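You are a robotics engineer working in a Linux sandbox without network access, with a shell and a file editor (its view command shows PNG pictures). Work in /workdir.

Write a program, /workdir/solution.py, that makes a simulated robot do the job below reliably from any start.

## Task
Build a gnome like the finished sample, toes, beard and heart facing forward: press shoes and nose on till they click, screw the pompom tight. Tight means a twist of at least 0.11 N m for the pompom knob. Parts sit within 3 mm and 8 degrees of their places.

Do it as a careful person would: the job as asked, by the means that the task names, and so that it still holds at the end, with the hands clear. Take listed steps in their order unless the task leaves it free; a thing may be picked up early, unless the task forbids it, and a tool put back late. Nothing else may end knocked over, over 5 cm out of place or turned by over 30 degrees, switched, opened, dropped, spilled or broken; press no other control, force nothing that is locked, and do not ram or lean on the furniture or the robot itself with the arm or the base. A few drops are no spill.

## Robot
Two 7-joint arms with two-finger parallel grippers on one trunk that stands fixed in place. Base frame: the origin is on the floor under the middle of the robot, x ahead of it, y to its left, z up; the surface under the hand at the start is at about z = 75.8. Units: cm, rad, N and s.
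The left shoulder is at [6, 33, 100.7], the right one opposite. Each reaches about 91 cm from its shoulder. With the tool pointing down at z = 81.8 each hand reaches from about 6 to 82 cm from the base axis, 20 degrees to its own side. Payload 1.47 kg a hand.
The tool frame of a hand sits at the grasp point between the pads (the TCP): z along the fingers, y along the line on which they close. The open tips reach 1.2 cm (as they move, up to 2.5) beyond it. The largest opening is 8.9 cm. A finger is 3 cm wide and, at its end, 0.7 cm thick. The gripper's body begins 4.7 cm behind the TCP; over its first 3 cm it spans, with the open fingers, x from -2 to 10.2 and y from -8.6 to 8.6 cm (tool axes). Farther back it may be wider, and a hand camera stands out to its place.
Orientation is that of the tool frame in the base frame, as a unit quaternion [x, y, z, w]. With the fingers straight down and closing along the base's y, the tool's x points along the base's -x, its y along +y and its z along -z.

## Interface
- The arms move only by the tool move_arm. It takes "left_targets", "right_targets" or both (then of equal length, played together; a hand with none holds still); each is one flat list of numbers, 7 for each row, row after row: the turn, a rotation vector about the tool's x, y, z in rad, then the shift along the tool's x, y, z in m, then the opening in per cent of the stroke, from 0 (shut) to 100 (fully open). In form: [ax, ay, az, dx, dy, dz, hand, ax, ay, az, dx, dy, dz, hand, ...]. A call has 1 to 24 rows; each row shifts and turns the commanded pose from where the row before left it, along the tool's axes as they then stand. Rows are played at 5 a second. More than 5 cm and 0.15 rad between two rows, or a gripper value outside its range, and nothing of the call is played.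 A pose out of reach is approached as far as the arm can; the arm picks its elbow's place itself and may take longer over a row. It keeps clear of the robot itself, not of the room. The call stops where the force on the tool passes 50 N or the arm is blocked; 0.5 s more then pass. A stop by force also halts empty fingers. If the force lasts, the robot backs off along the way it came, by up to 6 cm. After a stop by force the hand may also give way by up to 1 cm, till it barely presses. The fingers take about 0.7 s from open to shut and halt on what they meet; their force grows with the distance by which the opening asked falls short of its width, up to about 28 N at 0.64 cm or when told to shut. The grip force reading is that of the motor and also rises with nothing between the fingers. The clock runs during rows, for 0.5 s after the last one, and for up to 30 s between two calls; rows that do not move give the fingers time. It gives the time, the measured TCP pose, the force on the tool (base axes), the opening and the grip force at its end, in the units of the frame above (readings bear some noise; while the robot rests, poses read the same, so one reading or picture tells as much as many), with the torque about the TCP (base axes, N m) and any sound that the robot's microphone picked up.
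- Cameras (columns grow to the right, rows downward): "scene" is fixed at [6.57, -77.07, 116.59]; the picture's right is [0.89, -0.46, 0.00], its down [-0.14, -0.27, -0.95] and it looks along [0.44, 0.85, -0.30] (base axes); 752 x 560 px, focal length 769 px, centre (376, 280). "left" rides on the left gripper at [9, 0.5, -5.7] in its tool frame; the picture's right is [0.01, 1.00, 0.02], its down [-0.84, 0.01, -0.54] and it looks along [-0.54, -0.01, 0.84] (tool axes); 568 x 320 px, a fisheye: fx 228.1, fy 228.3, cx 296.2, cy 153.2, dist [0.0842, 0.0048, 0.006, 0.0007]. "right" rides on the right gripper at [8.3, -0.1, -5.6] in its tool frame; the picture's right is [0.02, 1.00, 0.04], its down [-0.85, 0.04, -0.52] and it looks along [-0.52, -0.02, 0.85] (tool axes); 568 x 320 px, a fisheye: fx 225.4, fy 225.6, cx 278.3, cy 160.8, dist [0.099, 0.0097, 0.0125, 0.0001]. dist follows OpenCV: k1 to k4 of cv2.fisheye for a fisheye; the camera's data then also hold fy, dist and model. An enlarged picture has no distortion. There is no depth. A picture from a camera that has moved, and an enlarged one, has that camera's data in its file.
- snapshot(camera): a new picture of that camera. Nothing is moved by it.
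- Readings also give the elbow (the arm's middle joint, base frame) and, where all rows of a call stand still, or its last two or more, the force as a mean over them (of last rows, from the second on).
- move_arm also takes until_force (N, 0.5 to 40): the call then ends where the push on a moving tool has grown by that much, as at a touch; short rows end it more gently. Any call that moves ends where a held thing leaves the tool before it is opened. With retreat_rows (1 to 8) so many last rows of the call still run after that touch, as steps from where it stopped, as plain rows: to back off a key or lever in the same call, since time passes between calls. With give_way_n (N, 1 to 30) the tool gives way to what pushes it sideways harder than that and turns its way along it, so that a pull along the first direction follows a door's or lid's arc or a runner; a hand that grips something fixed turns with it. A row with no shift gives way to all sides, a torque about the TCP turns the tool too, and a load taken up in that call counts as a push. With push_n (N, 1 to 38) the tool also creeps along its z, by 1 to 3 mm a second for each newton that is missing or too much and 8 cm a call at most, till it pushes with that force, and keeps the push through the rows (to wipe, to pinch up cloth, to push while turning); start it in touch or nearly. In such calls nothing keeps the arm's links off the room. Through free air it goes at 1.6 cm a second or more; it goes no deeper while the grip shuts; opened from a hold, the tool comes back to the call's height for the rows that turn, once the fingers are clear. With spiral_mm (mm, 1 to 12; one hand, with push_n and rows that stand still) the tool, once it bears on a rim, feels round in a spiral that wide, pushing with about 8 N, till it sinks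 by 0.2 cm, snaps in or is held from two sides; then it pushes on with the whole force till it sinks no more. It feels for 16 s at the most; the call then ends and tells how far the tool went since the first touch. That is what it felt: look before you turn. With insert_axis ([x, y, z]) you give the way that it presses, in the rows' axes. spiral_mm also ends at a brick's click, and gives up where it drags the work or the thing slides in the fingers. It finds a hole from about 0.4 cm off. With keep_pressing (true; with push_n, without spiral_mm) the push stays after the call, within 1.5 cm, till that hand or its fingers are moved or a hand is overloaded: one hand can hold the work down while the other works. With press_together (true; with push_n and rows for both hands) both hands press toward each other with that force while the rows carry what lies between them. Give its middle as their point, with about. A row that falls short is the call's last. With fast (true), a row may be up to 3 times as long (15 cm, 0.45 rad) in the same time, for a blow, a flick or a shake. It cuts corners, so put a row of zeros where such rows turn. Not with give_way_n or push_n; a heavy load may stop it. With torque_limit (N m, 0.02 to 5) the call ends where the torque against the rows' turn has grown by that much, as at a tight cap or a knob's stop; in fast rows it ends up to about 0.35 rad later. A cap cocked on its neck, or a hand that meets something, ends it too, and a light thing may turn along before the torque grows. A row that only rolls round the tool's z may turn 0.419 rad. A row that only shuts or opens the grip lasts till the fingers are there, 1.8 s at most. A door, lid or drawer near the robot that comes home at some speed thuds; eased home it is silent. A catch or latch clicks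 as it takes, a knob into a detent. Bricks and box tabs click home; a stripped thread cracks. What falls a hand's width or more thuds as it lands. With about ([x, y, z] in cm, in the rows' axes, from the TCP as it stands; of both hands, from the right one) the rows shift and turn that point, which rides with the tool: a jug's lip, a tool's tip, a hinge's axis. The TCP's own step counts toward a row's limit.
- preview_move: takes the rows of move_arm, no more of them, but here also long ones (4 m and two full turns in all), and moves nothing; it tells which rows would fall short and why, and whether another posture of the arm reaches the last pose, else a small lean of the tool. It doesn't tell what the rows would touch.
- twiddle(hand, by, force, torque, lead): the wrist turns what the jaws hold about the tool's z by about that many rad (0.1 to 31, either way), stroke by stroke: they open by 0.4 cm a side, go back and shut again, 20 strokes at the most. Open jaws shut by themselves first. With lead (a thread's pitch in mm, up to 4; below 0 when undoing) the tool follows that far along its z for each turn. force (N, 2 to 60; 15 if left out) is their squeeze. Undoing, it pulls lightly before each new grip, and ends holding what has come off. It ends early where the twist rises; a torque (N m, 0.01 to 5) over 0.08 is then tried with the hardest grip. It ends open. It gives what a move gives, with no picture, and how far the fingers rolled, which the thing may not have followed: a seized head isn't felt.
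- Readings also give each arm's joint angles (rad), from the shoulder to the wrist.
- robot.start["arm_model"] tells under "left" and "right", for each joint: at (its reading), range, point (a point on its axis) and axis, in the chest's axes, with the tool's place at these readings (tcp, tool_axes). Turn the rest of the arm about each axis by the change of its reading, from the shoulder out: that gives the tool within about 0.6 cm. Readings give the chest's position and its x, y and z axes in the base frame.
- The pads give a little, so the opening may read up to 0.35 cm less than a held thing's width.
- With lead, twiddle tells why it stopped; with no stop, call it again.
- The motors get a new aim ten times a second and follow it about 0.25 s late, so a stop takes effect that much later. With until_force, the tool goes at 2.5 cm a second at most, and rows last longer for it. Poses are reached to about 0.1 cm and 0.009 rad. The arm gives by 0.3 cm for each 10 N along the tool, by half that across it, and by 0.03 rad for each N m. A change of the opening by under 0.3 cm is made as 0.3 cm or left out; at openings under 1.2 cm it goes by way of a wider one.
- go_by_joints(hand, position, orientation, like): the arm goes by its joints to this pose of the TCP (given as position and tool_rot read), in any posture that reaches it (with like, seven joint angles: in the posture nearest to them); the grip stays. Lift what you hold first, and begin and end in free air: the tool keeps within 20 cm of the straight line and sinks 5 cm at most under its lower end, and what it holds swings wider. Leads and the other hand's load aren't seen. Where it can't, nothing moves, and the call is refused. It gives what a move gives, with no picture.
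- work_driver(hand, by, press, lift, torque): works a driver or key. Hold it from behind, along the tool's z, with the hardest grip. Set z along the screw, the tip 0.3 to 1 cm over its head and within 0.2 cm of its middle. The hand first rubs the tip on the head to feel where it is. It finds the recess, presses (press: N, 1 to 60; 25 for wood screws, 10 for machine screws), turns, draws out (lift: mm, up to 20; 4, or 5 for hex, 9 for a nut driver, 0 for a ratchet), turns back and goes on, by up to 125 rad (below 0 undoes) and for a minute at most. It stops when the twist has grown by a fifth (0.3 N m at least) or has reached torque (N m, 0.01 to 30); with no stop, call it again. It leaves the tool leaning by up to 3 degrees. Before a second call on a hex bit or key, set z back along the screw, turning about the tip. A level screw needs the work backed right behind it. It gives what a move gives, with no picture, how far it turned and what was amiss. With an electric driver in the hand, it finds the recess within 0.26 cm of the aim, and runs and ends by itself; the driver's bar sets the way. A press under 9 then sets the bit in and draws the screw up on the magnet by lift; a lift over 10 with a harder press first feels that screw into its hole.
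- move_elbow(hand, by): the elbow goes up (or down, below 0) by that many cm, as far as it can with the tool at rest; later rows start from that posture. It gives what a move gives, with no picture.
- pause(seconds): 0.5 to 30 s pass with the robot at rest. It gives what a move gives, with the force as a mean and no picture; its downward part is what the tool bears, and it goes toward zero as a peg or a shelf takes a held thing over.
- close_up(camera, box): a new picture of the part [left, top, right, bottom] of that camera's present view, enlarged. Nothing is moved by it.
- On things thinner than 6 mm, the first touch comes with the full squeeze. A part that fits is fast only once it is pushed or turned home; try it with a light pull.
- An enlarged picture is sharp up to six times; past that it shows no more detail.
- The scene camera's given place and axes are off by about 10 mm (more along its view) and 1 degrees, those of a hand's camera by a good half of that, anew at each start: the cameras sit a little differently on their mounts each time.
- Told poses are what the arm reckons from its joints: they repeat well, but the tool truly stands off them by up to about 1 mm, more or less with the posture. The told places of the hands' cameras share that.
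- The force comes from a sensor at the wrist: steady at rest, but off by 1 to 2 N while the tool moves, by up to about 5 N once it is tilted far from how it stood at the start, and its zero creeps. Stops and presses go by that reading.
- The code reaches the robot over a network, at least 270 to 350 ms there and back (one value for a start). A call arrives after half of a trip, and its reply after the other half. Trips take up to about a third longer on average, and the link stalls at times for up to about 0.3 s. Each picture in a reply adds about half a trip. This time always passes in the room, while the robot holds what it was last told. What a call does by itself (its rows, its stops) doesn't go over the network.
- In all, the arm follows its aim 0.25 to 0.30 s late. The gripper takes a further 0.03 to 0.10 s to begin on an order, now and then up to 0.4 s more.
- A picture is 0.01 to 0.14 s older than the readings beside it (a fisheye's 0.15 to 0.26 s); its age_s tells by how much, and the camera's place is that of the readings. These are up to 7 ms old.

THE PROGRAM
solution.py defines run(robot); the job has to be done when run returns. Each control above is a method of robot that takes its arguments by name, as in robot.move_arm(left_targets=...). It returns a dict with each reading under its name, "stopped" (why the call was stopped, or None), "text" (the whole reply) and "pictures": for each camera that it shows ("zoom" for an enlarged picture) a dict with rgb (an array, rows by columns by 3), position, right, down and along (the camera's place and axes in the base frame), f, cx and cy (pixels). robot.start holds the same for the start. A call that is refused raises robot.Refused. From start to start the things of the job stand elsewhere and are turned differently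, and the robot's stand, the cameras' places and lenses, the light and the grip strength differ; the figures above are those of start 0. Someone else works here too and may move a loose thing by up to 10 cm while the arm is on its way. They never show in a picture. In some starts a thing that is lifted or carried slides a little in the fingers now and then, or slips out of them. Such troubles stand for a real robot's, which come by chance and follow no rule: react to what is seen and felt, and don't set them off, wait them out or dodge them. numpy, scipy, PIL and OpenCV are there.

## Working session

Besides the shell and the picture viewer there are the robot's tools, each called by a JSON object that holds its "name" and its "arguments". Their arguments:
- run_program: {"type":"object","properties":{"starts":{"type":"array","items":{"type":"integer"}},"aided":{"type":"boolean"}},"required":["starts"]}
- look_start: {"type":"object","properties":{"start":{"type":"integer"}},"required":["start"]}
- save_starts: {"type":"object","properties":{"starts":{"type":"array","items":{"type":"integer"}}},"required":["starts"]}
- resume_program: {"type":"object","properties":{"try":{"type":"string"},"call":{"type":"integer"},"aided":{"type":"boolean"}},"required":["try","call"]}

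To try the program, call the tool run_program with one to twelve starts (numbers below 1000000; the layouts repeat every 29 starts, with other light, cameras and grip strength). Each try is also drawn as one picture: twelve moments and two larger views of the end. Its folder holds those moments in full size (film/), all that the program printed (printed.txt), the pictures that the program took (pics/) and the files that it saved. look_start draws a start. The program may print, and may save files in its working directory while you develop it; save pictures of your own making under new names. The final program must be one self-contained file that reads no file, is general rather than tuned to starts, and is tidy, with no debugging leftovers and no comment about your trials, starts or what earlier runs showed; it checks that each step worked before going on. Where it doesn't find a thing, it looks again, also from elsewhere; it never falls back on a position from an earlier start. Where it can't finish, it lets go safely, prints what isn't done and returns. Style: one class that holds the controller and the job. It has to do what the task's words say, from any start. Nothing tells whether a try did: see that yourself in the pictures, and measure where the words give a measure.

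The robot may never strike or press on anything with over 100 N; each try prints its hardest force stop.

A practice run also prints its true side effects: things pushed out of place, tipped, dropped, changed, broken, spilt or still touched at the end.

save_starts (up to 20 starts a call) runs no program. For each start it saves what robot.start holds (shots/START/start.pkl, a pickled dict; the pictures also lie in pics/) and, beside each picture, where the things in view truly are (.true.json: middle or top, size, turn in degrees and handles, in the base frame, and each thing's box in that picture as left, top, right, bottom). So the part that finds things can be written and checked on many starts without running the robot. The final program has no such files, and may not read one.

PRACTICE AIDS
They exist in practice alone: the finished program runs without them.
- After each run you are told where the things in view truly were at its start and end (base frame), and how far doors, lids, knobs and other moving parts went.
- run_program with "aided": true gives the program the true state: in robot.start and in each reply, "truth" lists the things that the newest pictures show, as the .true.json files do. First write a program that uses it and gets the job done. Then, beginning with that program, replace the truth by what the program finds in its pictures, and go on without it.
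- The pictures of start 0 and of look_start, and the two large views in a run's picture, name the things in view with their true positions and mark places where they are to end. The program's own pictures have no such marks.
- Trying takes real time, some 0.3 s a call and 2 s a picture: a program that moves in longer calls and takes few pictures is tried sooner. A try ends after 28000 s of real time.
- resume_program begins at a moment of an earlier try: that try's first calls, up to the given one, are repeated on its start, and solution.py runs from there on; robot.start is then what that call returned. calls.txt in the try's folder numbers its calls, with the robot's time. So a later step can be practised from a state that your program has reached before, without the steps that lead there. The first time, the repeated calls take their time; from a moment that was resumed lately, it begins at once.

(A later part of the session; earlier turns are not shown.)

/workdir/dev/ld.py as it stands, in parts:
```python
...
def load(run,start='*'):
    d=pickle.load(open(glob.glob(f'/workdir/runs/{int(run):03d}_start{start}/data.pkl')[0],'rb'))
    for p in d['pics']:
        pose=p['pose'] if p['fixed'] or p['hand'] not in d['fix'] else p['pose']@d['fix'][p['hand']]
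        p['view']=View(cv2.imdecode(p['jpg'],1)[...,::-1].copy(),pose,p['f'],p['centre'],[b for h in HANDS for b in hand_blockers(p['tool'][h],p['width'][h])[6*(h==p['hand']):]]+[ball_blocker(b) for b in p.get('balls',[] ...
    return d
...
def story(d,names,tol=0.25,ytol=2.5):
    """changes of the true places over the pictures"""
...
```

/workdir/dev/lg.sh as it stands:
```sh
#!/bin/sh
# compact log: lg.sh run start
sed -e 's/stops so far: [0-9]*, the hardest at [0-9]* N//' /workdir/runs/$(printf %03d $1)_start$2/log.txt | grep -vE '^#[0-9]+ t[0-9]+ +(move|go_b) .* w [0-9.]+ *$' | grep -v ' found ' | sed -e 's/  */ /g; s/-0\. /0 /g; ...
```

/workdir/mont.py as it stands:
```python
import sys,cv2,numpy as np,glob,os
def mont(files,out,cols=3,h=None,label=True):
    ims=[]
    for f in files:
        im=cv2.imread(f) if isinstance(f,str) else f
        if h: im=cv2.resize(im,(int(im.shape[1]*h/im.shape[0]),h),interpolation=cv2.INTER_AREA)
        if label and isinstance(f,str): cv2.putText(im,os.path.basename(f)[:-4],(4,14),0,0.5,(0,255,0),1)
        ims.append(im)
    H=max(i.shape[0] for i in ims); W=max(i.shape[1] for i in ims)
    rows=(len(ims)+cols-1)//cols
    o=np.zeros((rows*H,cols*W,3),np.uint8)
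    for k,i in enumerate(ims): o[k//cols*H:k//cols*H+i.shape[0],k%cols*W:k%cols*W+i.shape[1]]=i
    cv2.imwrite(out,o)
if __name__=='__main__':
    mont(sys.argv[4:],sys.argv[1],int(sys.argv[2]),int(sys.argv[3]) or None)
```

{"name": "run_program", "arguments": {"starts": [429,430,431,432,433,434,435,436,437,438,439,447], "aided": true}}

```text
start 429: the program ran to its end; ended at 2077 s after 1167 calls; force stops 0; side effects: none; picture: runs/043_start429/film.png
truly, at the start (base frame, cm): log slice base middle [49.9, -1.4, 86.3], turned 175.0 degrees; gnome body middle [47.5, -25.2, 78.9], turned 140.0 degrees; gnome beard middle [60.6, 18.4, 81.6], turned -115.0 degrees; gnome hat middle [43.9, -36.5, 80.0], turned 17.0 degrees; heart pick middle [53.0, -16.6, 76.2], turned -77.0 degrees; gnome shoe middle [53.5, -27.4, 76.7], turned -52.0 degrees; gnome shoe middle [42.7, -10.5, 76.7], turned 139.0 degrees; gnome nose middle [61.0, -7.0, 76.6], turned 139.0 degrees; pompom knob middle [50.6, 13.4, 77.0], turned 12.0 degrees; sample sign middle [49.0, 30.2, 77.6], turned -62.0 degrees; drying stand middle [59.7, 16.1, 79.7], turned -115.0 degrees; finished sample gnome middle [58.8, 35.2, 87.1], turned -77.0 degrees; pliers middle [75.4, 27.2, 76.7], turned 112.0 degrees; hot glue stick middle [74.2, 2.1, 76.5], turned 84.0 degrees; small wooden heart middle [68.7, -7.3, 76.5], turned 40.0 degrees; hot glue stick middle [79.0, 6.8, 76.5], turned 67.0 degrees
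truly, at the end (base frame, cm): log slice base middle [49.7, -1.3, 86.3], turned 177.0 degrees; gnome body middle [49.8, -1.4, 81.1], turned -89.0 degrees; gnome beard middle [49.8, -0.8, 83.6], turned 177.0 degrees; gnome hat middle [49.8, -1.3, 91.4], turned 114.0 degrees; heart pick middle [44.1, 0.0, 82.2], turned 174.0 degrees; gnome shoe middle [48.1, 3.9, 78.9], turned 176.0 degrees; gnome shoe middle [52.1, 3.7, 78.9], turned 176.0 degrees; gnome nose middle [50.0, 2.7, 85.9], turned 177.0 degrees; pompom knob middle [49.8, -1.4, 97.2], turned -10.0 degrees; sample sign middle [49.0, 30.2, 77.6], turned -62.0 degrees; finished sample gnome middle [58.8, 35.2, 87.1], turned -77.0 degrees
truly, parts that move: heat tool switch slides from 0 (shut) to 13 (open) mm: -0 at the start, -0 to -0 on the way, -0 at the end
heart: missed the heart
hat: the hat slipped out
hat: the hat slipped out
the gnome is built

start 430: the program ran to its end; ended at 1474 s after 866 calls; force stops 0; side effects: none; picture: runs/043_start430/film.png
truly, at the start (base frame, cm): log slice base middle [48.4, -11.6, 87.3], turned -114.0 degrees; gnome body middle [53.6, -35.4, 79.9], turned 5.0 degrees; gnome beard middle [65.4, 10.3, 82.6], turned -136.0 degrees; gnome hat middle [39.3, -37.1, 81.0], turned 68.0 degrees; heart pick middle [53.1, 17.8, 77.2], turned -79.0 degrees; gnome shoe middle [46.2, -25.4, 77.7], turned -17.0 degrees; gnome shoe middle [65.2, -13.9, 77.7], turned 123.0 degrees; gnome nose middle [60.1, -10.5, 77.6], turned -114.0 degrees; pompom knob middle [58.3, -17.0, 78.0], turned -116.0 degrees; loose rose head middle [65.9, -34.7, 78.8], turned -113.0 degrees; loose rose head middle [70.3, -25.9, 78.8], turned -126.0 degrees;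 sample sign middle [56.7, 28.2, 78.6], turned -139.0 degrees; loose rose head middle [72.5, -41.6, 78.8], turned 170.0 degrees; small wooden heart middle [75.5, -14.7, 77.5], turned 73.0 degrees; finished sample gnome middle [69.1, 24.1, 88.1], turned -94.0 degrees; small wooden heart middle [78.9, -20.4, 77.5], turned 105.0 degrees
truly, at the end (base frame, cm): log slice base middle [48.7, -11.8, 87.3], turned -109.0 degrees; gnome body middle [48.8, -11.7, 82.1], turned -27.0 degrees; gnome beard middle [48.3, -11.5, 84.6], turned -111.0 degrees; gnome hat middle [48.8, -11.6, 92.4], turned 153.0 degrees; heart pick middle [46.1, -16.9, 83.2], turned -109.0 degrees; gnome shoe middle [43.2, -11.9, 79.9], turned -109.0 degrees; gnome shoe middle [44.5, -8.1, 79.9], turned -110.0 degrees; gnome nose middle [45.0, -10.2, 86.9], turned 69.0 degrees; pompom knob middle [48.8, -11.7, 98.2], turned -103.0 degrees
truly, parts that move: heat tool switch slides from 0 (shut) to 13 (open) mm: -0 at the start, -0 to -0 on the way, -0 at the end
the gnome is built

start 431: the program ran to its end; ended at 2211 s after 1360 calls; force stops 0; side effects: none; picture: runs/043_start431/film.png
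truly, at the start (base frame, cm): log slice base middle [52.4, -14.2, 87.6], turned -111.0 degrees; gnome body middle [52.3, -33.8, 80.2], turned 140.0 degrees; gnome beard middle [57.4, 9.0, 82.8], turned -75.0 degrees; gnome hat middle [41.3, -35.2, 81.3], turned -79.0 degrees; heart pick middle [57.4, -4.3, 77.5], turned 82.0 degrees; gnome shoe middle [44.9, -44.7, 77.9], turned -59.0 degrees; gnome shoe middle [42.5, -0.7, 77.9], turned -162.0 degrees; gnome nose middle [42.7, -10.5, 77.9], turned -175.0 degrees; pompom knob middle [37.3, -24.9, 78.2], turned -68.0 degrees; finished sample gnome middle [60.1, 22.6, 88.4], turned -83.0 degrees; drying stand middle [57.7, 6.5, 81.0], turned -83.0 degrees; sample sign middle [46.8, 27.2, 78.9], turned -124.0 degrees; pliers middle [74.5, 5.1, 77.9], turned 128.0 degrees; hot glue stick middle [74.1, -4.7, 77.7], turned 93.0 degrees; loose rose head middle [67.3, -33.9, 79.1], turned -124.0 degrees; small wooden heart middle [69.7, -24.2, 77.8], turned 61.0 degrees
truly, at the end (base frame, cm): log slice base middle [52.0, -14.1, 87.6], turned -105.0 degrees; gnome body middle [52.1, -14.0, 82.4], turned -14.0 degrees; gnome beard middle [51.6, -13.8, 84.8], turned -106.0 degrees; gnome hat middle [52.2, -14.0, 92.7], turned -101.0 degrees; heart pick middle [49.6, -18.9, 83.4], turned -104.0 degrees; gnome shoe middle [47.6, -10.7, 80.1], turned -106.0 degrees; gnome shoe middle [46.5, -14.6, 80.1], turned -105.0 degrees; gnome nose middle [48.3, -12.9, 87.2], turned -106.0 degrees; pompom knob middle [52.1, -14.0, 98.4], turned -59.0 degrees; sample sign middle [46.8, 27.2, 78.9], turned -124.0 degrees
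truly, parts that move: heat tool switch slides from 0 (shut) to 13 (open) mm: 0 at the start, 0 to 0 on the way, 0 at the end
body: the body slipped out
hat: the hat slipped out
hat: the hat slipped out
the gnome is built

start 432: the program ran to its end; ended at 1550 s after 933 calls; force stops 0; side effects: none; picture: runs/043_start432/film.png
truly, at the start (base frame, cm): log slice base middle [51.9, -18.1, 87.6], turned -99.0 degrees; gnome body middle [38.1, -40.5, 80.1], turned 11.0 degrees; gnome beard middle [59.0, 9.0, 82.8], turned -104.0 degrees; gnome hat middle [52.2, -35.2, 81.3], turned -93.0 degrees; heart pick middle [43.5, -1.9, 77.4], turned 149.0 degrees; gnome shoe middle [43.1, -24.0, 77.9], turned -51.0 degrees; gnome shoe middle [48.1, 7.2, 77.9], turned -178.0 degrees; gnome nose middle [40.7, -34.5, 77.9], turned 79.0 degrees; pompom knob middle [39.4, -13.1, 78.2], turned 165.0 degrees; sample sign middle [46.8, 17.6, 78.8], turned -113.0 degrees; drying stand middle [58.5, 6.6, 80.9], turned -104.0 degrees; finished sample gnome middle [63.3, 22.8, 88.4], turned -102.0 degrees; loose rose head middle [60.1, -39.7, 79.0], turned -85.0 degrees
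truly, at the end (base frame, cm): log slice base middle [51.7, -18.3, 87.6], turned -98.0 degrees; gnome body middle [51.8, -18.3, 82.3], turned -43.0 degrees; gnome beard middle [51.3, -18.1, 84.8], turned -99.0 degrees; gnome hat middle [51.8, -18.3, 92.6], turned 19.0 degrees; heart pick middle [50.1, -23.6, 83.4], turned 79.0 degrees; gnome shoe middle [46.4, -19.5, 80.1], turned -96.0 degrees; gnome shoe middle [46.9, -15.5, 80.1], turned -98.0 degrees; gnome nose middle [47.9, -17.6, 87.1], turned -99.0 degrees; pompom knob middle [51.8, -18.2, 98.4], turned 139.0 degrees
truly, parts that move: heat tool switch slides from 0 (shut) to 13 (open) mm: 0 at the start, 0 to 0 on the way, 0 at the end
the gnome is built

start 433: the program ran to its end; ended at 1680 s after 969 calls; force stops 0; side effects: none; picture: runs/043_start433/film.png
truly, at the start (base frame, cm): log slice base middle [50.0, -6.0, 87.3], turned -104.0 degrees; gnome body middle [50.9, -32.9, 79.9], turned -26.0 degrees; gnome beard middle [58.7, 15.5, 82.6], turned -108.0 degrees; gnome hat middle [39.4, -23.7, 81.0], turned 162.0 degrees; heart pick middle [62.2, 0.7, 77.2], turned -8.0 degrees; gnome shoe middle [37.7, -14.5, 77.7], turned 39.0 degrees; gnome shoe middle [46.7, 16.8, 77.7], turned -117.0 degrees; gnome nose middle [41.9, 9.7, 77.6], turned -41.0 degrees; pompom knob middle [44.0, -18.4, 78.0], turned 84.0 degrees; sample sign middle [49.8, 26.2, 78.6], turned -64.0 degrees; drying stand middle [58.0, 13.0, 80.7], turned -108.0 degrees; finished sample gnome middle [62.2, 30.8, 88.1], turned -99.0 degrees; pliers middle [71.6, 13.4, 77.7], turned 110.0 degrees; hot glue stick middle [70.6, -1.3, 77.5], turned 43.0 degrees; loose rose head middle [59.9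, -31.8, 78.8], turned -128.0 degrees; loose rose head middle [64.8, -20.3, 78.8], turned -116.0 degrees
truly, at the end (base frame, cm): log slice base middle [49.6, -6.1, 87.3], turned -104.0 degrees; gnome body middle [49.7, -6.1, 82.1], turned 170.0 degrees; gnome beard middle [49.2, -5.9, 84.6], turned -105.0 degrees; gnome hat middle [49.8, -6.1, 92.4], turned 131.0 degrees; heart pick middle [47.3, -11.0, 83.2], turned -106.0 degrees; gnome shoe middle [45.2, -2.8, 79.9], turned -105.0 degrees; gnome shoe middle [44.2, -6.6, 79.9], turned -105.0 degrees; gnome nose middle [45.9, -5.0, 86.9], turned 75.0 degrees; pompom knob middle [49.8, -6.0, 98.2], turned 73.0 degrees; sample sign middle [49.8, 26.2, 78.6], turned -64.0 degrees
truly, parts that move: heat tool switch slides from 0 (shut) to 13 (open) mm: 0 at the start, 0 to 0 on the way, 0 at the end
shoe1: missed the shoe
the gnome is built

start 434: the program ran to its end; ended at 2797 s after 1773 calls; force stops 0; side effects: none; picture: runs/043_start434/film.png
truly, at the start (base frame, cm): log slice base middle [56.6, 6.3, 86.1], turned -64.0 degrees; gnome body middle [54.1, -12.8, 78.6], turned 137.0 degrees; gnome beard middle [53.8, 33.5, 81.3], turned -77.0 degrees; gnome hat middle [42.4, 10.5, 79.8], turned 37.0 degrees; heart pick middle [53.8, 19.4, 75.9], turned -57.0 degrees; gnome shoe middle [37.4, 27.9, 76.4], turned 97.0 degrees; gnome shoe middle [60.2, -6.0, 76.4], turned 92.0 degrees; gnome nose middle [42.0, 18.4, 76.4], turned -150.0 degrees; pompom knob middle [48.3, -16.2, 76.7], turned -161.0 degrees; drying stand middle [54.4, 31.1, 79.4], turned -77.0 degrees; sample sign middle [36.2, 44.1, 77.3], turned -44.0 degrees; finished sample gnome middle [47.9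, 47.6, 86.9], turned -64.0 degrees; small wooden heart middle [68.3, 14.4, 76.2], turned 31.0 degrees; pliers middle [63.6, 37.7, 76.4], turned 121.0 degrees; hot glue stick middle [71.6, 21.1, 76.2], turned 108.0 degrees; hot glue stick middle [71.4, 26.9, 76.2], turned 128.0 degrees
truly, at the end (base frame, cm): log slice base middle [56.5, 6.2, 86.1], turned -64.0 degrees; gnome body middle [56.5, 6.2, 80.8], turned 79.0 degrees; gnome beard middle [56.0, 6.0, 83.3], turned -65.0 degrees; gnome hat middle [42.4, 10.5, 79.8], turned 37.0 degrees; heart pick middle [44.6, 8.1, 76.6], turned 42.0 degrees; gnome shoe middle [52.7, 2.2, 78.6], turned -64.0 degrees; gnome shoe middle [51.0, 5.8, 78.6], turned -64.0 degrees; gnome nose middle [52.9, 4.5, 85.6], turned -65.0 degrees; pompom knob middle [48.3, -16.2, 76.7], turned -161.0 degrees; sample sign middle [36.2, 44.1, 77.3], turned -44.0 degrees; finished sample gnome middle [47.9, 47.6, 86.9], turned -64.0 degrees; drying stand middle [54.5, 30.9, 79.4], turned -77.0 degrees
truly, parts that move: heat tool switch slides from 0 (shut) to 13 (open) mm: -0 at the start, -0 to -0 on the way, -0 at the end; glue gun switch slides from 0 (shut) to 13 (open) mm: 0 at the start, 0 to 0 on the way, 0 at the end
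body: the body does not go on
heart: the heart slipped out
heart: the heart slipped out
heart: cannot find: heart
heart: cannot find: heart
not done: heart, hat, pompom

start 435: the program ran to its end; ended at 1873 s after 1067 calls; force stops 0; side effects: none; picture: runs/043_start435/film.png
truly, at the start (base frame, cm): log slice base middle [54.8, -3.2, 86.6], turned -36.0 degrees; gnome body middle [45.9, -26.7, 79.1], turned 22.0 degrees; gnome beard middle [51.1, 24.3, 81.8], turned -86.0 degrees; gnome hat middle [40.3, -18.7, 80.2], turned 97.0 degrees; heart pick middle [41.4, 16.9, 76.4], turned -32.0 degrees; gnome shoe middle [61.8, -27.5, 76.9], turned 178.0 degrees; gnome shoe middle [31.2, 25.2, 76.9], turned -10.0 degrees; gnome nose middle [43.1, 3.6, 76.8], turned -110.0 degrees; pompom knob middle [41.3, 25.4, 77.2], turned -176.0 degrees; finished sample gnome middle [43.0, 45.6, 87.3], turned -71.0 degrees; sample sign middle [31.3, 36.0, 77.8], turned -33.0 degrees; round pin dish middle [68.7, 45.1, 77.0], turned 107.0 degrees; drying stand middle [50.7, 21.9, 79.9], turned -100.0 degrees; pliers middle [67.0, 35.5, 76.9], turned 137.0 degrees; small enamel cup middle [71.2, 53.8, 78.9], turned 105.0 degrees; heat tool switch middle [37.3, 74.6, 81.4], slid to -0.0 (shut 0.0, open 1.3)
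truly, at the end (base frame, cm): log slice base middle [55.1, -3.1, 86.6], turned -37.0 degrees; gnome body middle [55.1, -2.9, 81.3], turned -46.0 degrees; gnome beard middle [54.8, -3.4, 83.8], turned -37.0 degrees; gnome hat middle [55.1, -3.0, 91.6], turned 136.0 degrees; heart pick middle [59.3, -7.0, 82.4], turned 141.0 degrees; gnome shoe middle [50.4, -5.9, 79.1], turned -38.0 degrees; gnome shoe middle [53.6, -8.3, 79.1], turned -36.0 degrees; gnome nose middle [52.7, -6.2, 86.1], turned 143.0 degrees; pompom knob middle [55.1, -2.9, 97.4], turned 165.0 degrees; finished sample gnome middle [43.0, 45.6, 87.3], turned -71.0 degrees; sample sign middle [31.3, 36.0, 77.8], turned -33.0 degrees; heat tool switch middle [37.3, 74.6, 81.4], slid to -0.0 (shut 0.0, open 1.3)
truly, parts that move: heat tool switch slides from 0 (shut) to 13 (open) mm: -0 at the start, -0 to -0 on the way, -0 at the end
shoe2: missed the shoe
the gnome is built

start 436: the program ran to its end; ended at 1640 s after 957 calls; force stops 0; side effects: none; picture: runs/043_start436/film.png
truly, at the start (base frame, cm): log slice base middle [55.2, -9.2, 86.0], turned -81.0 degrees; gnome body middle [41.5, -38.0, 78.5], turned -20.0 degrees; gnome beard middle [57.4, 12.4, 81.2], turned -97.0 degrees; gnome hat middle [56.6, -27.3, 79.7], turned -9.0 degrees; heart pick middle [42.4, -11.0, 75.8], turned 164.0 degrees; gnome shoe middle [51.7, -22.5, 76.3], turned 14.0 degrees; gnome shoe middle [40.1, -26.8, 76.3], turned -145.0 degrees; gnome nose middle [46.5, 20.2, 76.3], turned -41.0 degrees; pompom knob middle [44.8, 9.8, 76.6], turned 40.0 degrees; sample sign middle [37.6, 32.4, 77.2], turned -87.0 degrees; finished sample gnome middle [51.9, 36.9, 86.8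], turned -86.0 degrees; drying stand middle [56.8, 9.9, 79.3], turned -105.0 degrees; loose rose head middle [68.6, -22.7, 77.4], turned -119.0 degrees; small wooden heart middle [66.9, -6.5, 76.1], turned 80.0 degrees; loose rose head middle [74.6, -15.6, 77.4], turned -105.0 degrees; pliers middle [68.5, 24.5, 76.3], turned 91.0 degrees
truly, at the end (base frame, cm): log slice base middle [55.2, -9.3, 86.0], turned -80.0 degrees; gnome body middle [55.3, -9.1, 80.7], turned -72.0 degrees; gnome beard middle [54.8, -9.2, 83.2], turned -81.0 degrees; gnome hat middle [55.3, -9.1, 91.0], turned 103.0 degrees; heart pick middle [55.2, -14.6, 81.8], turned 104.0 degrees; gnome shoe middle [50.5, -12.1, 78.5], turned -79.0 degrees; gnome shoe middle [49.8, -8.1, 78.5], turned -80.0 degrees; gnome nose middle [51.3, -9.8, 85.5], turned 99.0 degrees; pompom knob middle [55.3, -9.2, 96.8], turned -13.0 degrees; sample sign middle [37.6, 32.4, 77.2], turned -87.0 degrees; finished sample gnome middle [51.9, 36.9, 86.8], turned -86.0 degrees; heat tool switch middle [48.0, 62.8, 80.8], slid to -0.0 (shut 0.0, open 1.3); craft heat tool middle [50.1, 60.7, 77.9], turned -44.0 degrees
truly, parts that move: heat tool switch slides from 0 (shut) to 13 (open) mm: -0 at the start, -0 to -0 on the way, -0 at the end
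shoe2: missed the shoe
the gnome is built

start 437: the program ran to its end; ended at 1670 s after 975 calls; force stops 0; side effects: none; picture: runs/043_start437/film.png
truly, at the start (base frame, cm): log slice base middle [42.3, -12.8, 86.3], turned -85.0 degrees; gnome body middle [38.8, 5.2, 78.9], turned 128.0 degrees; gnome beard middle [50.9, 11.0, 81.5], turned -97.0 degrees; gnome hat middle [33.6, -27.9, 80.0], turned 123.0 degrees; heart pick middle [45.6, -1.1, 76.2], turned -105.0 degrees; gnome shoe middle [27.4, -34.6, 76.6], turned -170.0 degrees; gnome shoe middle [40.4, 10.8, 76.6], turned -115.0 degrees; gnome nose middle [30.5, -12.7, 76.6], turned 82.0 degrees; pompom knob middle [31.8, -4.9, 76.9], turned -105.0 degrees; finished sample gnome middle [51.7, 26.8, 87.1], turned -86.0 degrees; sample sign middle [39.4, 30.2, 77.6], turned -84.0 degrees; drying stand middle [50.7, 8.5, 79.7], turned -97.0 degrees; loose rose head middle [57.4, -24.2, 77.8], turned -49.0 degrees; pliers middle [63.5, 9.0, 76.6], turned 119.0 degrees; small wooden heart middle [60.0, -11.0, 76.5], turned 84.0 degrees; loose rose head middle [62.9, -33.7, 77.8], turned -113.0 degrees
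truly, at the end (base frame, cm): log slice base middle [42.0, -12.6, 86.3], turned -86.0 degrees; gnome body middle [42.1, -12.5, 81.1], turned -111.0 degrees; gnome beard middle [41.5, -12.5, 83.5], turned -86.0 degrees; gnome hat middle [42.1, -12.4, 91.4], turned 36.0 degrees; heart pick middle [41.5, -18.1, 82.1], turned -79.0 degrees; gnome shoe middle [36.8, -10.9, 78.8], turned -86.0 degrees; gnome shoe middle [37.1, -14.9, 78.8], turned -86.0 degrees; gnome nose middle [38.0, -12.8, 85.9], turned -86.0 degrees; pompom knob middle [42.2, -12.5, 97.1], turned -165.0 degrees; sample sign middle [39.4, 30.2, 77.6], turned -84.0 degrees; spare floral wire middle [46.3, -51.1, 75.9]; finished sample gnome middle [51.7, 26.8, 87.1], turned -86.0 degrees; heat tool switch middle [57.2, 54.6, 81.1], slid to 0.0 (shut 0.0, open 1.3); craft heat tool middle [58.6, 52.0, 78.3], turned -62.0 degrees
truly, parts that move: heat tool switch slides from 0 (shut) to 13 (open) mm: 0 at the start, 0 to 0 on the way, 0 at the end
shoe1: the shoe is not in the hand as it should be
the gnome is built

start 438: the program ran to its end; ended at 1641 s after 1024 calls; force stops 0; side effects: none; picture: runs/043_start438/film.png
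truly, at the start (base frame, cm): log slice base middle [52.0, 0.5, 86.6], turned 177.0 degrees; gnome body middle [57.9, -19.8, 79.2], turned -67.0 degrees; gnome beard middle [48.1, 25.4, 81.9], turned -78.0 degrees; gnome hat middle [59.9, -11.0, 80.3], turned 120.0 degrees; heart pick middle [51.8, 12.8, 76.5], turned -69.0 degrees; gnome shoe middle [40.4, 10.7, 77.0], turned -92.0 degrees; gnome shoe middle [43.5, -21.2, 77.0], turned -99.0 degrees; gnome nose middle [35.7, 8.7, 76.9], turned -88.0 degrees; pompom knob middle [36.0, 25.5, 77.3], turned -22.0 degrees; finished sample gnome middle [45.3, 38.9, 87.4], turned -64.0 degrees; drying stand middle [48.6, 23.0, 80.0], turned -78.0 degrees; sample sign middle [33.0, 38.2, 77.9], turned -107.0 degrees; loose rose head middle [68.4, -16.4, 78.1], turned 80.0 degrees; pliers middle [58.6, 32.0, 77.0], turned 95.0 degrees; small wooden heart middle [65.3, 4.5, 76.8], turned 87.0 degrees; loose rose head middle [73.8, -5.1, 78.1], turned -30.0 degrees
truly, at the end (base frame, cm): log slice base middle [52.2, 0.5, 86.6], turned 179.0 degrees; gnome body middle [52.4, 0.3, 81.4], turned -142.0 degrees; gnome beard middle [52.4, 0.9, 83.9], turned 178.0 degrees; gnome hat middle [52.4, 0.3, 91.7], turned 113.0 degrees; heart pick middle [47.0, 1.4, 82.5], turned 178.0 degrees; gnome shoe middle [50.4, 5.6, 79.2], turned 180.0 degrees; gnome shoe middle [54.4, 5.6, 79.2], turned 178.0 degrees; gnome nose middle [52.5, 4.4, 86.2], turned -2.0 degrees; pompom knob middle [52.3, 0.3, 97.5], turned -97.0 degrees; finished sample gnome middle [45.3, 38.9, 87.4], turned -64.0 degrees; sample sign middle [33.0, 38.2, 77.9], turned -107.0 degrees; heat tool switch middle [44.4, 69.8, 81.5], slid to -0.0 (shut 0.0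, open 1.3); craft heat tool middle [44.4, 66.8, 78.6], turned -90.0 degrees; drying stand middle [48.6, 23.0, 80.0], turned -78.0 degrees
truly, parts that move: heat tool switch slides from 0 (shut) to 13 (open) mm: -0 at the start, -0 to -0 on the way, -0 at the end
beard: no clear way for the left arm
beard: no clear way for the left arm
hat: the hat is not where it was
the gnome is built

start 439: the program ran to its end; ended at 1394 s after 826 calls; force stops 0; side effects: none; picture: runs/043_start439/film.png
truly, at the start (base frame, cm): log slice base middle [38.9, -27.7, 87.3], turned -99.0 degrees; gnome body middle [43.2, -3.8, 79.9], turned -66.0 degrees; gnome beard middle [49.5, 14.5, 82.5], turned -84.0 degrees; gnome hat middle [51.6, -21.9, 81.0], turned 147.0 degrees; heart pick middle [38.1, 9.0, 77.2], turned -15.0 degrees; gnome shoe middle [50.5, -12.2, 77.6], turned -65.0 degrees; gnome shoe middle [34.6, -5.0, 77.6], turned 24.0 degrees; gnome nose middle [42.9, -10.4, 77.6], turned -51.0 degrees; pompom knob middle [35.1, -13.0, 78.0], turned -102.0 degrees; drying stand middle [49.8, 12.0, 80.7], turned -84.0 degrees; loose rose head middle [61.7, -16.7, 78.8], turned -23.0 degrees; finished sample gnome middle [51.6, 33.8, 88.1], turned -85.0 degrees; loose rose head middle [64.9, -24.8, 78.8], turned -111.0 degrees; sample sign middle [37.6, 37.2, 78.6], turned -127.0 degrees; small wooden heart middle [64.6, -4.0, 77.5], turned 72.0 degrees; loose rose head middle [68.7, -38.1, 78.8], turned -141.0 degrees
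truly, at the end (base frame, cm): log slice base middle [38.8, -27.5, 87.3], turned -98.0 degrees; gnome body middle [38.9, -27.4, 82.1], turned -147.0 degrees; gnome beard middle [38.4, -27.2, 84.5], turned -97.0 degrees; gnome hat middle [39.0, -27.3, 92.4], turned -134.0 degrees; heart pick middle [37.2, -32.6, 83.2], turned -93.0 degrees; gnome shoe middle [33.5, -28.7, 79.8], turned -98.0 degrees; gnome shoe middle [34.1, -24.7, 79.8], turned -97.0 degrees; gnome nose middle [35.0, -26.8, 86.9], turned 83.0 degrees; pompom knob middle [39.0, -27.4, 98.1], turned -143.0 degrees; sample sign middle [37.6, 37.2, 78.6], turned -127.0 degrees; finished sample gnome middle [51.6, 33.8, 88.1], turned -85.0 degrees; heat tool switch middle [48.5, 60.5, 82.1], slid to -0.0 (shut 0.0, open 1.3); craft heat tool middle [47.3, 57.8, 79.3], turned -114.0 degrees
truly, parts that move: heat tool switch slides from 0 (shut) to 13 (open) mm: -0 at the start, -0 to -0 on the way, -0 at the end
the gnome is built

start 447: the program ran to its end; ended at 1787 s after 1103 calls; force stops 0; side effects: none; picture: runs/043_start447/film.png
truly, at the start (base frame, cm): log slice base middle [56.0, -4.2, 86.2], turned 98.0 degrees; gnome body middle [54.3, -33.4, 78.8], turned 150.0 degrees; gnome beard middle [52.1, 18.4, 81.4], turned -64.0 degrees; gnome hat middle [64.8, -39.0, 79.9], turned -8.0 degrees; heart pick middle [43.7, 14.9, 76.1], turned -5.0 degrees; gnome shoe middle [40.9, 0.7, 76.6], turned 13.0 degrees; gnome shoe middle [58.7, -18.2, 76.6], turned -95.0 degrees; gnome nose middle [37.8, 11.1, 76.5], turned -102.0 degrees; pompom knob middle [52.8, -15.6, 76.9], turned -30.0 degrees; drying stand middle [53.3, 16.2, 79.6], turned -64.0 degrees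; finished sample gnome middle [47.3, 32.5, 87.0], turned -74.0 degrees; sample sign middle [37.1, 27.8, 77.5], turned -58.0 degrees; pliers middle [63.4, 22.0, 76.6], turned 103.0 degrees; loose rose head middle [73.2, -22.8, 77.7], turned -70.0 degrees; loose rose head middle [73.2, -12.2, 77.7], turned -96.0 degrees; hot glue stick middle [71.2, 11.7, 76.3], turned 111.0 degrees
truly, at the end (base frame, cm): log slice base middle [56.3, -4.1, 86.2], turned 100.0 degrees; gnome body middle [56.1, -4.3, 81.0], turned -142.0 degrees; gnome beard middle [56.7, -4.3, 83.4], turned 88.0 degrees; gnome hat middle [56.1, -4.3, 91.3], turned 95.0 degrees; heart pick middle [56.3, 1.5, 82.1], turned 101.0 degrees; gnome shoe middle [61.7, -5.2, 78.8], turned 100.0 degrees; gnome shoe middle [60.9, -1.3, 78.8], turned 101.0 degrees; gnome nose middle [60.2, -4.5, 85.8], turned -92.0 degrees; pompom knob middle [56.1, -4.2, 97.1], turned -37.0 degrees; finished sample gnome middle [47.3, 32.5, 87.0], turned -74.0 degrees; heat tool switch middle [46.6, 59.3, 81.0], slid to -0.0 (shut 0.0, open 1.3); sample sign middle [37.1, 27.8, 77.5], turned -58.0 degrees; craft heat tool middle [45.1, 56.8, 78.2], turned -120.0 degrees
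truly, parts that move: heat tool switch slides from 0 (shut) to 13 (open) mm: -0 at the start, -0 to -0 on the way, -0 at the end
shoe2: missed the shoe
not done: beard
```

```bash
cd /workdir/dev; cat t_scr.py; OMP_NUM_THREADS=1 python t_scr.py 43 447 | cut -c1-200 | head -70; ./lg.sh 43 437 | tail -8 | cut -c1-150
```

```text
exec(open('ld.py').read())
def trace(run,s):
    d=load(run,s); on=False; last=None
    for n,c,a,r in d['log']:
        if 'torque_limit' in a:
            h='left' if 'left_targets' in a else 'right'; o=OTHER[h]
            if not on: print(s,h,'helper z',Rotation.from_quat(r[o+'_tool_rot']).as_matrix()[:,2],'joints',np.array(r[h+'_joint angles']),np.array(r[o+'_joint angles']))
            on=True
            print(n,np.array(r[h+'_position']),r[h+'_contact_force'],'| before',np.array(last[o+'_position']),last[o+'_contact_force'],'after',np.array(r[o+'_position']),r[o+'_contact_force'],'S' if r['stopped'] else '')
        last=r
    return d
for s in sys.argv[2:]: d=trace(int(sys.argv[1]),int(s))
447 left helper z [-0.27  0.65 -0.71] joints [ 0.41  0.58  0.35  1.22 -0.2   1.38 -1.68] [ 0.04  0.72  0.13  1.61  0.74  1.16 -2.26]
883 [56.16 -4.28 98.6 ] [-2.7, 3.2, 1.9] | before [ 58.85 -10.24  80.49] [-1.4, -3.5, 21.0] after [ 58.84 -10.22  80.51] [-1.8, -2.3, 20.0] 
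900 [56.27 -4.25 98.54] [-3.3, 2.2, 2.6] | before [ 58.82 -10.26  80.49] [-0.4, -2.1, 17.3] after [ 58.81 -10.22  80.5 ] [-1.0, -2.1, 18.9] 
918 [56.28 -4.18 98.62] [-1.6, 2.3, 3.1] | before [ 58.84 -10.28  80.48] [-0.8, -3.7, 20.9] after [ 58.83 -10.26  80.5 ] [-1.7, -2.1, 19.6] 
934 [56.25 -4.23 98.58] [0.2, 3.8, 2.5] | before [ 58.8  -10.23  80.49] [-1.4, -2.4, 18.7] after [ 58.8  -10.23  80.49] [-1.2, -2.3, 18.3] 
951 [56.22 -4.24 98.58] [-1.9, 2.1, 2.4] | before [ 58.8  -10.2   80.48] [0.1, -0.2, 13.1] after [ 58.79 -10.19  80.49] [0.5, -0.8, 13.5] 
969 [56.16 -4.23 98.56] [-0.1, 2.7, 2.4] | before [ 58.82 -10.19  80.46] [-1.9, -5.3, 21.7] after [ 58.82 -10.18  80.47] [-2.0, -2.7, 18.9] 
987 [56.22 -4.27 98.58] [-1.5, 2.4, 2.2] | before [ 58.87 -10.29  80.5 ] [-1.4, -2.9, 18.5] after [ 58.87 -10.29  80.5 ] [-1.6, -2.8, 19.1] 
1002 [56.36 -4.13 98.62] [1.5, 3.1, 2.6] | before [ 58.69 -10.14  80.5 ] [-2.4, -2.5, 14.1] after [ 58.69 -10.12  80.5 ] [-2.1, -1.9, 13.7] 
1020 [55.99 -4.38 98.63] [-2.5, -0.3, 0.7] | before [ 58.92 -10.26  80.51] [-1.4, -2.7, 18.4] after [ 58.91 -10.35  80.51] [-0.4, -0.9, -0.1] S
#975 t1670 fit123 body base [42.21 -12.34 77.58] 125.9 d [-0.02 0.02 -0.1] [0 0 -0.] sup 0.82 len 18 err [0.1 0.2 -0.2]
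#975 t1670 fit124 beard base [42.17 -12.36 84.27] -175.0 d [0.04 0.03 -0.01] [0 -0.1 -0.3] sup 0.66 len 68 err [0.1 0.1 -0.1] 1
#975 t1670 fit125 nose beard [39.12 -12.61 85.82] 79.5 d [0.14 -0.02 0] [0 0 -0.] sup 0.69 len 14 err [0.1 0.1 -0.1]
#975 t1670 fit126 heart base [41.7 -18.07 76.16] 9.2 d [-0.02 -0.09 0.05] [-3. 0.6 3.9] sup 0.77 len 38 err [0.1 0.1 0] 178
#975 t1670 fit127 pompom base [42.23 -12.4 95.65] -144.6 d [-0.02 0.07 -0.03] [0 0 -0.] sup 0.84 len 19 err [0 0.1 -0.1]
#975 t1670 fit128 shoe1 base [37.86 -14.72 77.63] -176.1 d [-0.04 0.01 -0.03] [0 0 0.1] sup 0.75 len 28 err [0.1 0.1 -0.1] -0
#975 t1670 fit129 shoe2 base [37.5 -10.72 77.66] -175.7 d [-0.05 -0.01 -0.01] [0 0 0.5] sup 0.83 len 28 err [0.1 0.1 -0.1] 0
#975 t1670 end
```

```bash
cd /workdir/dev && cat > t_447.py <<'EOF'
exec(open('ld.py').read())
d=load(43,447); d['pics']=[p for p in d['pics'] if int(p['tag'][1:])>560]
story(d,['base','beard','hat','body'],0.25,1.5)
for n,c,a,r in d['log']:
    if 850<=n<=1050 and ('left_targets' in a or n%3==0):
        if n>925 and n<985: continue
        print(n,'L' if 'left_targets' in a else 'r',np.array(r['left_position']),r['left_contact_force'],r['left_grip_width'],'|',np.array(r['right_position']),r['right_contact_force'])
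EOF
OMP_NUM_THREADS=1 python t_447.py | sed -E 's/ +/ /g' | cut -c1-130 | head -90
```

```text
#561 base[56.1, -4.2, 86.2] 98 body[56.0, -4.3, 81.0] -140 beard[56.6, -4.1, 98.3] 99 hat[64.8, -39.0, 79.9] -8
#563 beard[57.0, -7.1, 98.3] 99
#565 beard[56.1, -1.2, 98.3] 99
#569 beard[56.6, -4.1, 96.9] 99
#583 beard[56.8, -4.2, 96.6] 99
#596 beard[56.6, -4.2, 84.1] 98
#618 beard[56.6, -4.3, 83.4] 98
#770 hat[64.7, -38.9, 86.9] -9
#775 hat[56.1, -4.3, 103.4] 104
#777 hat[53.3, -5.4, 103.4] 104
#779 hat[58.8, -3.1, 103.4] 104
#783 hat[56.1, -4.3, 102.2] 104
#806 hat[56.0, -4.3, 91.3] 103
#1053 base[56.2, -4.1, 86.2] 100 body[56.1, -4.3, 81.0] -142 beard[56.7, -4.3, 83.4] 88 hat[56.1, -4.3, 91.3] 95
850 L [56.08 -4.31 99.67] [-1.2, 0.1, 0.2] 2.92 | [ 30.11 -43.9 111.54] [0.6, -0.2, -0.1]
851 L [56.08 -4.29 99.43] [-1.3, 0.4, -0.3] 2.92 | [ 30.11 -43.9 111.54] [0.4, -0.2, -0.1]
852 L [56.08 -4.29 99.32] [-2.8, 1.3, 1.2] 2.92 | [ 30.1 -43.89 111.55] [0.4, -0.3, -0.1]
853 L [56.05 -4.27 99.23] [-1.2, 0.4, -0.1] 4.28 | [ 30.11 -43.9 111.55] [0.5, -0.3, -0.2]
855 r [56.05 -4.26 99.25] [-1.7, 0.3, 0.0] 4.28 | [ 40.63 -39.13 108.79] [0.9, 0.3, 0.2]
858 r [56.06 -4.25 99.24] [-1.4, 0.0, 0.3] 4.28 | [ 60.42 -13.96 85.27] [1.0, 0.3, -1.5]
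861 r [56.05 -4.27 99.24] [-1.3, 0.1, 0.1] 4.28 | [ 58.7 -10.13 81.28] [1.0, 0.3, -1.6]
864 r [56.05 -4.27 99.24] [-1.4, 0.0, 0.1] 4.28 | [ 58.65 -10.11 80.49] [0.2, -0.5, 1.2]
867 r [56.01 -4.27 99.26] [-1.4, 0.1, 0.2] 4.28 | [ 58.69 -10.15 80.47] [-2.1, 1.1, 10.7]
869 L [56.01 -4.27 99.26] [-1.3, 0.2, 0.2] 4.28 | [ 58.83 -10.26 80.48] [-1.1, -3.2, 20.2]
870 L [55.98 -4.33 99.21] [-1.1, 0.0, 0.1] 4.28 | [ 58.86 -10.29 80.48] [-1.1, -3.5, 20.3]
871 L [56.16 -4.36 98.69] [-1.4, 0.2, 0.1] 4.28 | [ 58.86 -10.29 80.47] [-0.3, -2.0, 16.9]
873 r [56.19 -4.4 98.67] [-1.2, 0.2, 0.0] 4.28 | [ 58.86 -10.31 80.83] [1.0, 0.6, -1.6]
876 r [56.19 -4.4 98.66] [-1.2, 0.1, 0.2] 4.28 | [ 58.69 -10.13 80.7 ] [1.0, 0.5, -1.6]
879 r [56.16 -4.4 98.68] [-1.1, 0.0, 0.1] 4.28 | [ 58.69 -10.14 80.51] [-2.4, -2.2, 10.3]
882 L [56.12 -4.4 98.72] [-1.0, -0.4, 1.8] 2.92 | [ 58.85 -10.24 80.49] [-1.4, -3.5, 21.0]
883 L [56.16 -4.28 98.6 ] [-2.7, 3.2, 1.9] 2.92 | [ 58.84 -10.22 80.51] [-1.8, -2.3, 20.0]
884 L [56.12 -4.42 98.5 ] [-1.2, 0.2, 0.4] 4.28 | [ 58.86 -10.23 80.49] [-1.1, -1.0, 16.3]
885 L [56.09 -4.41 98.53] [-1.3, -0.1, 0.2] 4.28 | [ 58.89 -10.29 80.45] [0.1, -3.6, 22.1]
886 L [56.19 -4.45 98.57] [-1.3, 0.2, 0.2] 4.28 | [ 58.9 -10.3 80.45] [0.1, -2.1, 17.5]
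887 L [56.12 -4.43 98.67] [-1.1, 0.2, 0.1] 4.28 | [ 58.91 -10.31 80.45] [-0.2, -0.2, 14.5]
888 L [56.13 -4.35 98.69] [-1.1, 0.3, 0.1] 4.28 | [ 58.92 -10.32 80.45] [-0.3, -2.0, 18.0]
891 r [56.16 -4.37 98.68] [-1.0, 0.3, 0.2] 4.28 | [ 58.63 -10.12 81.24] [1.0, -0.2, -1.4]
894 r [56.15 -4.37 98.68] [-1.1, 0.0, 0.2] 4.28 | [ 58.68 -10.17 80.5 ] [0.0, -0.5, 0.4]
897 r [56.12 -4.36 98.7 ] [-1.1, 0.3, -0.1] 4.28 | [ 58.73 -10.2 80.5 ] [-2.9, -1.3, 13.0]
899 L [56.13 -4.4 98.58] [-1.8, -2.7, -0.2] 2.92 | [ 58.82 -10.26 80.49] [-0.4, -2.1, 17.3]
900 L [56.27 -4.25 98.54] [-3.3, 2.2, 2.6] 2.92 | [ 58.81 -10.22 80.5 ] [-1.0, -2.1, 18.9]
901 L [56.16 -4.36 98.36] [-1.3, 0.0, -0.3] 4.28 | [ 58.82 -10.23 80.48] [-0.1, -3.1, 20.3]
902 L [56.17 -4.39 98.36] [-1.3, 0.0, 0.1] 4.28 | [ 58.85 -10.27 80.48] [-0.5, -2.5, 17.5]
903 L [56.07 -4.46 98.48] [-1.6, 0.1, 0.1] 4.28 | [ 58.86 -10.28 80.48] [0.6, -1.8, 15.9]
904 L [56.17 -4.43 98.6 ] [-1.1, 0.4, 0.1] 4.28 | [ 58.86 -10.29 80.48] [-0.4, -2.5, 17.2]
905 L [56.13 -4.43 98.61] [-1.2, 0.2, -0.1] 4.28 | [ 58.86 -10.29 80.47] [-0.1, -1.9, 16.2]
906 L [56.16 -4.34 98.65] [-1.4, 0.3, 0.1] 4.28 | [ 58.87 -10.3 80.47] [0.2, -1.3, 16.3]
909 r [56.21 -4.35 98.63] [-1.2, 0.1, 0.0] 4.28 | [ 58.7 -10.1 81.29] [0.9, 0.3, -1.2]
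912 r [56.2 -4.35 98.63] [-1.0, 0.1, 0.2] 4.28 | [ 58.72 -10.15 80.48] [0.2, -0.3, 0.7]
915 r [56.18 -4.35 98.65] [-1.2, 0.1, 0.0] 4.28 | [ 58.74 -10.2 80.46] [-1.1, -0.6, 13.3]
917 L [56.2 -4.38 98.71] [-0.9, -2.0, 0.1] 2.88 | [ 58.84 -10.28 80.48] [-0.8, -3.7, 20.9]
918 L [56.28 -4.18 98.62] [-1.6, 2.3, 3.1] 2.88 | [ 58.83 -10.26 80.5 ] [-1.7, -2.1, 19.6]
919 L [56.21 -4.35 98.46] [-1.0, 0.1, -0.2] 4.28 | [ 58.85 -10.27 80.48] [-0.7, -1.8, 16.9]
920 L [56.24 -4.36 98.53] [-1.1, -0.1, 0.2] 4.28 | [ 58.9 -10.31 80.46] [-0.2, -1.8, 16.9]
921 L [56.05 -4.57 98.48] [-1.5, -0.1, 0.0] 4.28 | [ 58.92 -10.34 80.46] [0.8, -3.1, 18.2]
922 L [56.18 -4.38 98.65] [-1.3, 0.3, 0.2] 4.28 | [ 58.93 -10.36 80.46] [1.1, -2.2, 17.9]
924 r [56.21 -4.4 98.62] [-1.0, 0.3, 0.2] 4.28 | [ 58.92 -10.4 80.79] [0.7, -0.1, -1.5]
986 L [56.17 -4.33 98.68] [-1.9, 1.2, 0.3] 2.92 | [ 58.87 -10.29 80.5 ] [-1.4, -2.9, 18.5]
987 L [56.22 -4.27 98.58] [-1.5, 2.4, 2.2] 2.92 | [ 58.87 -10.29 80.5 ] [-1.6, -2.8, 19.1]
988 L [56.24 -4.28 98.59] [-1.0, 0.2, 0.1] 4.28 | [ 58.89 -10.3 80.49] [-1.6, -3.6, 19.4]
989 L [56.25 -4.36 98.46] [-1.2, 0.1, -0.1] 4.28 | [ 58.98 -10.38 80.46] [0.1, -3.9, 20.2]
990 L [56.12 -4.48 98.51] [-1.4, 0.0, 0.2] 4.28 | [ 58.99 -10.39 80.46] [-1.0, -4.7, 20.7]
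991 L [56.17 -4.37 98.63] [-1.3, -0.2, -0.2] 4.28 | [ 59. -10.41 80.46] [0.1, -2.4, 16.9]
993 r [56.2 -4.38 98.59] [-1.3, 0.0, 0.2] 4.28 | [ 59.04 -10.43 80.74] [1.2, 0.1, -1.8]
996 r [56.2 -4.38 98.59] [-1.3, -0.1, 0.1] 4.28 | [ 58.7 -10.13 80.69] [1.2, 0.3, -1.5]
999 r [56.17 -4.38 98.61] [-1.1, -0.1, 0.0] 4.28 | [ 58.69 -10.14 80.5 ] [-2.2, -1.6, 10.6]
1001 L [56.22 -4.42 98.67] [-0.1, -0.3, 2.2] 2.88 | [ 58.69 -10.14 80.5 ] [-2.4, -2.5, 14.1]
1002 L [56.36 -4.13 98.62] [1.5, 3.1, 2.6] 2.88 | [ 58.69 -10.12 80.5 ] [-2.1, -1.9, 13.7]
1003 L [56.31 -4.06 98.61] [-1.2, 0.0, -0.1] 4.28 | [ 58.76 -10.14 80.47] [0.2, -1.2, 12.4]
1004 L [56.18 -4.42 98.53] [-1.0, 0.4, 0.0] 4.28 | [ 58.88 -10.31 80.49] [0.9, -4.8, 16.6]
1005 L [56.04 -4.63 98.56] [-1.0, 0.0, 0.2] 4.28 | [ 58.89 -10.34 80.49] [2.1, -4.3, 13.8]
1006 L [56.09 -4.44 98.7 ] [-1.2, -0.3, 0.0] 4.28 | [ 58.93 -10.38 80.48] [1.5, -3.5, 12.4]
1007 L [56.23 -4.41 98.71] [-1.0, -0.2, 0.0] 4.28 | [ 58.95 -10.41 80.48] [1.5, -4.6, 13.3]
1008 L [56.19 -4.43 98.61] [-1.5, -0.3, -0.1] 4.28 | [ 58.94 -10.44 80.49] [1.9, -4.1, 13.4]
1011 r [56.13 -4.37 98.61] [-0.9, -0.4, 0.4] 4.28 | [ 58.71 -10.12 81.27] [0.8, -0.1, -1.5]
1014 r [56.12 -4.37 98.61] [-1.0, -0.3, 0.3] 4.28 | [ 58.77 -10.12 80.48] [0.2, -0.6, 0.2]
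1017 r [56.1 -4.36 98.63] [-1.2, -0.4, 0.3] 4.28 | [ 58.8 -10.14 80.46] [-0.6, -1.8, 12.7]
1019 L [56.23 -4.33 98.69] [-0.4, 0.4, 2.1] 2.92 | [ 58.92 -10.26 80.51] [-1.4, -2.7, 18.4]
1020 L [55.99 -4.38 98.63] [-2.5, -0.3, 0.7] 2.88 | [ 58.91 -10.35 80.51] [-0.4, -0.9, -0.1]
1023 r [56.1 -4.28 98.63] [-2.5, -0.6, 0.6] 2.88 | [ 58.75 -10.04 81.21] [1.7, -0.1, -1.9]
1026 r [56.1 -4.29 98.61] [-2.6, -1.1, 0.6] 2.88 | [ 58.75 -10.09 80.48] [0.7, -0.4, 0.6]
1029 r [56.11 -4.27 98.61] [-0.2, -1.9, 0.4] 2.88 | [ 58.76 -10.09 80.47] [-1.0, -1.1, 14.2]
1030 L [56.11 -4.27 98.61] [-0.7, -0.9, 0.1] 2.88 | [ 58.75 -10.08 80.47] [-1.1, -1.6, 14.9]
1031 L [56.1 -4.27 98.61] [0.7, -0.6, 0.1] 2.88 | [ 58.75 -10.08 80.47] [-0.8, -1.5, 14.9]
1032 L [56.12 -4.29 98.62] [-0.5, 1.1, 0.2] 2.88 | [ 58.75 -10.08 80.47] [-0.5, -0.8, 14.3]
1033 L [56.11 -4.29 98.61] [0.6, -0.7, 0.1] 2.88 | [ 58.75 -10.08 80.47] [-1.0, -0.8, 13.4]
1034 L [56.11 -4.28 98.6 ] [0.9, -1.8, 0.0] 2.92 | [ 58.75 -10.08 80.47] [-0.4, -0.5, 12.4]
1035 L [56.11 -4.22 98.61] [-0.4, 0.9, 0.8] 2.92 | [ 58.76 -10.08 80.48] [-0.5, -1.0, 14.0]
1036 L [56.09 -4.28 98.65] [-1.2, -0.4, 0.0] 4.28 | [ 58.77 -10.1 80.47] [0.1, -1.0, 12.7]
1037 L [ 56.05 -4.29 102.03] [-1.1, -0.3, -0.2] 4.28 | [ 58.79 -10.13 80.47] [-0.5, -3.6, 17.8]
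```

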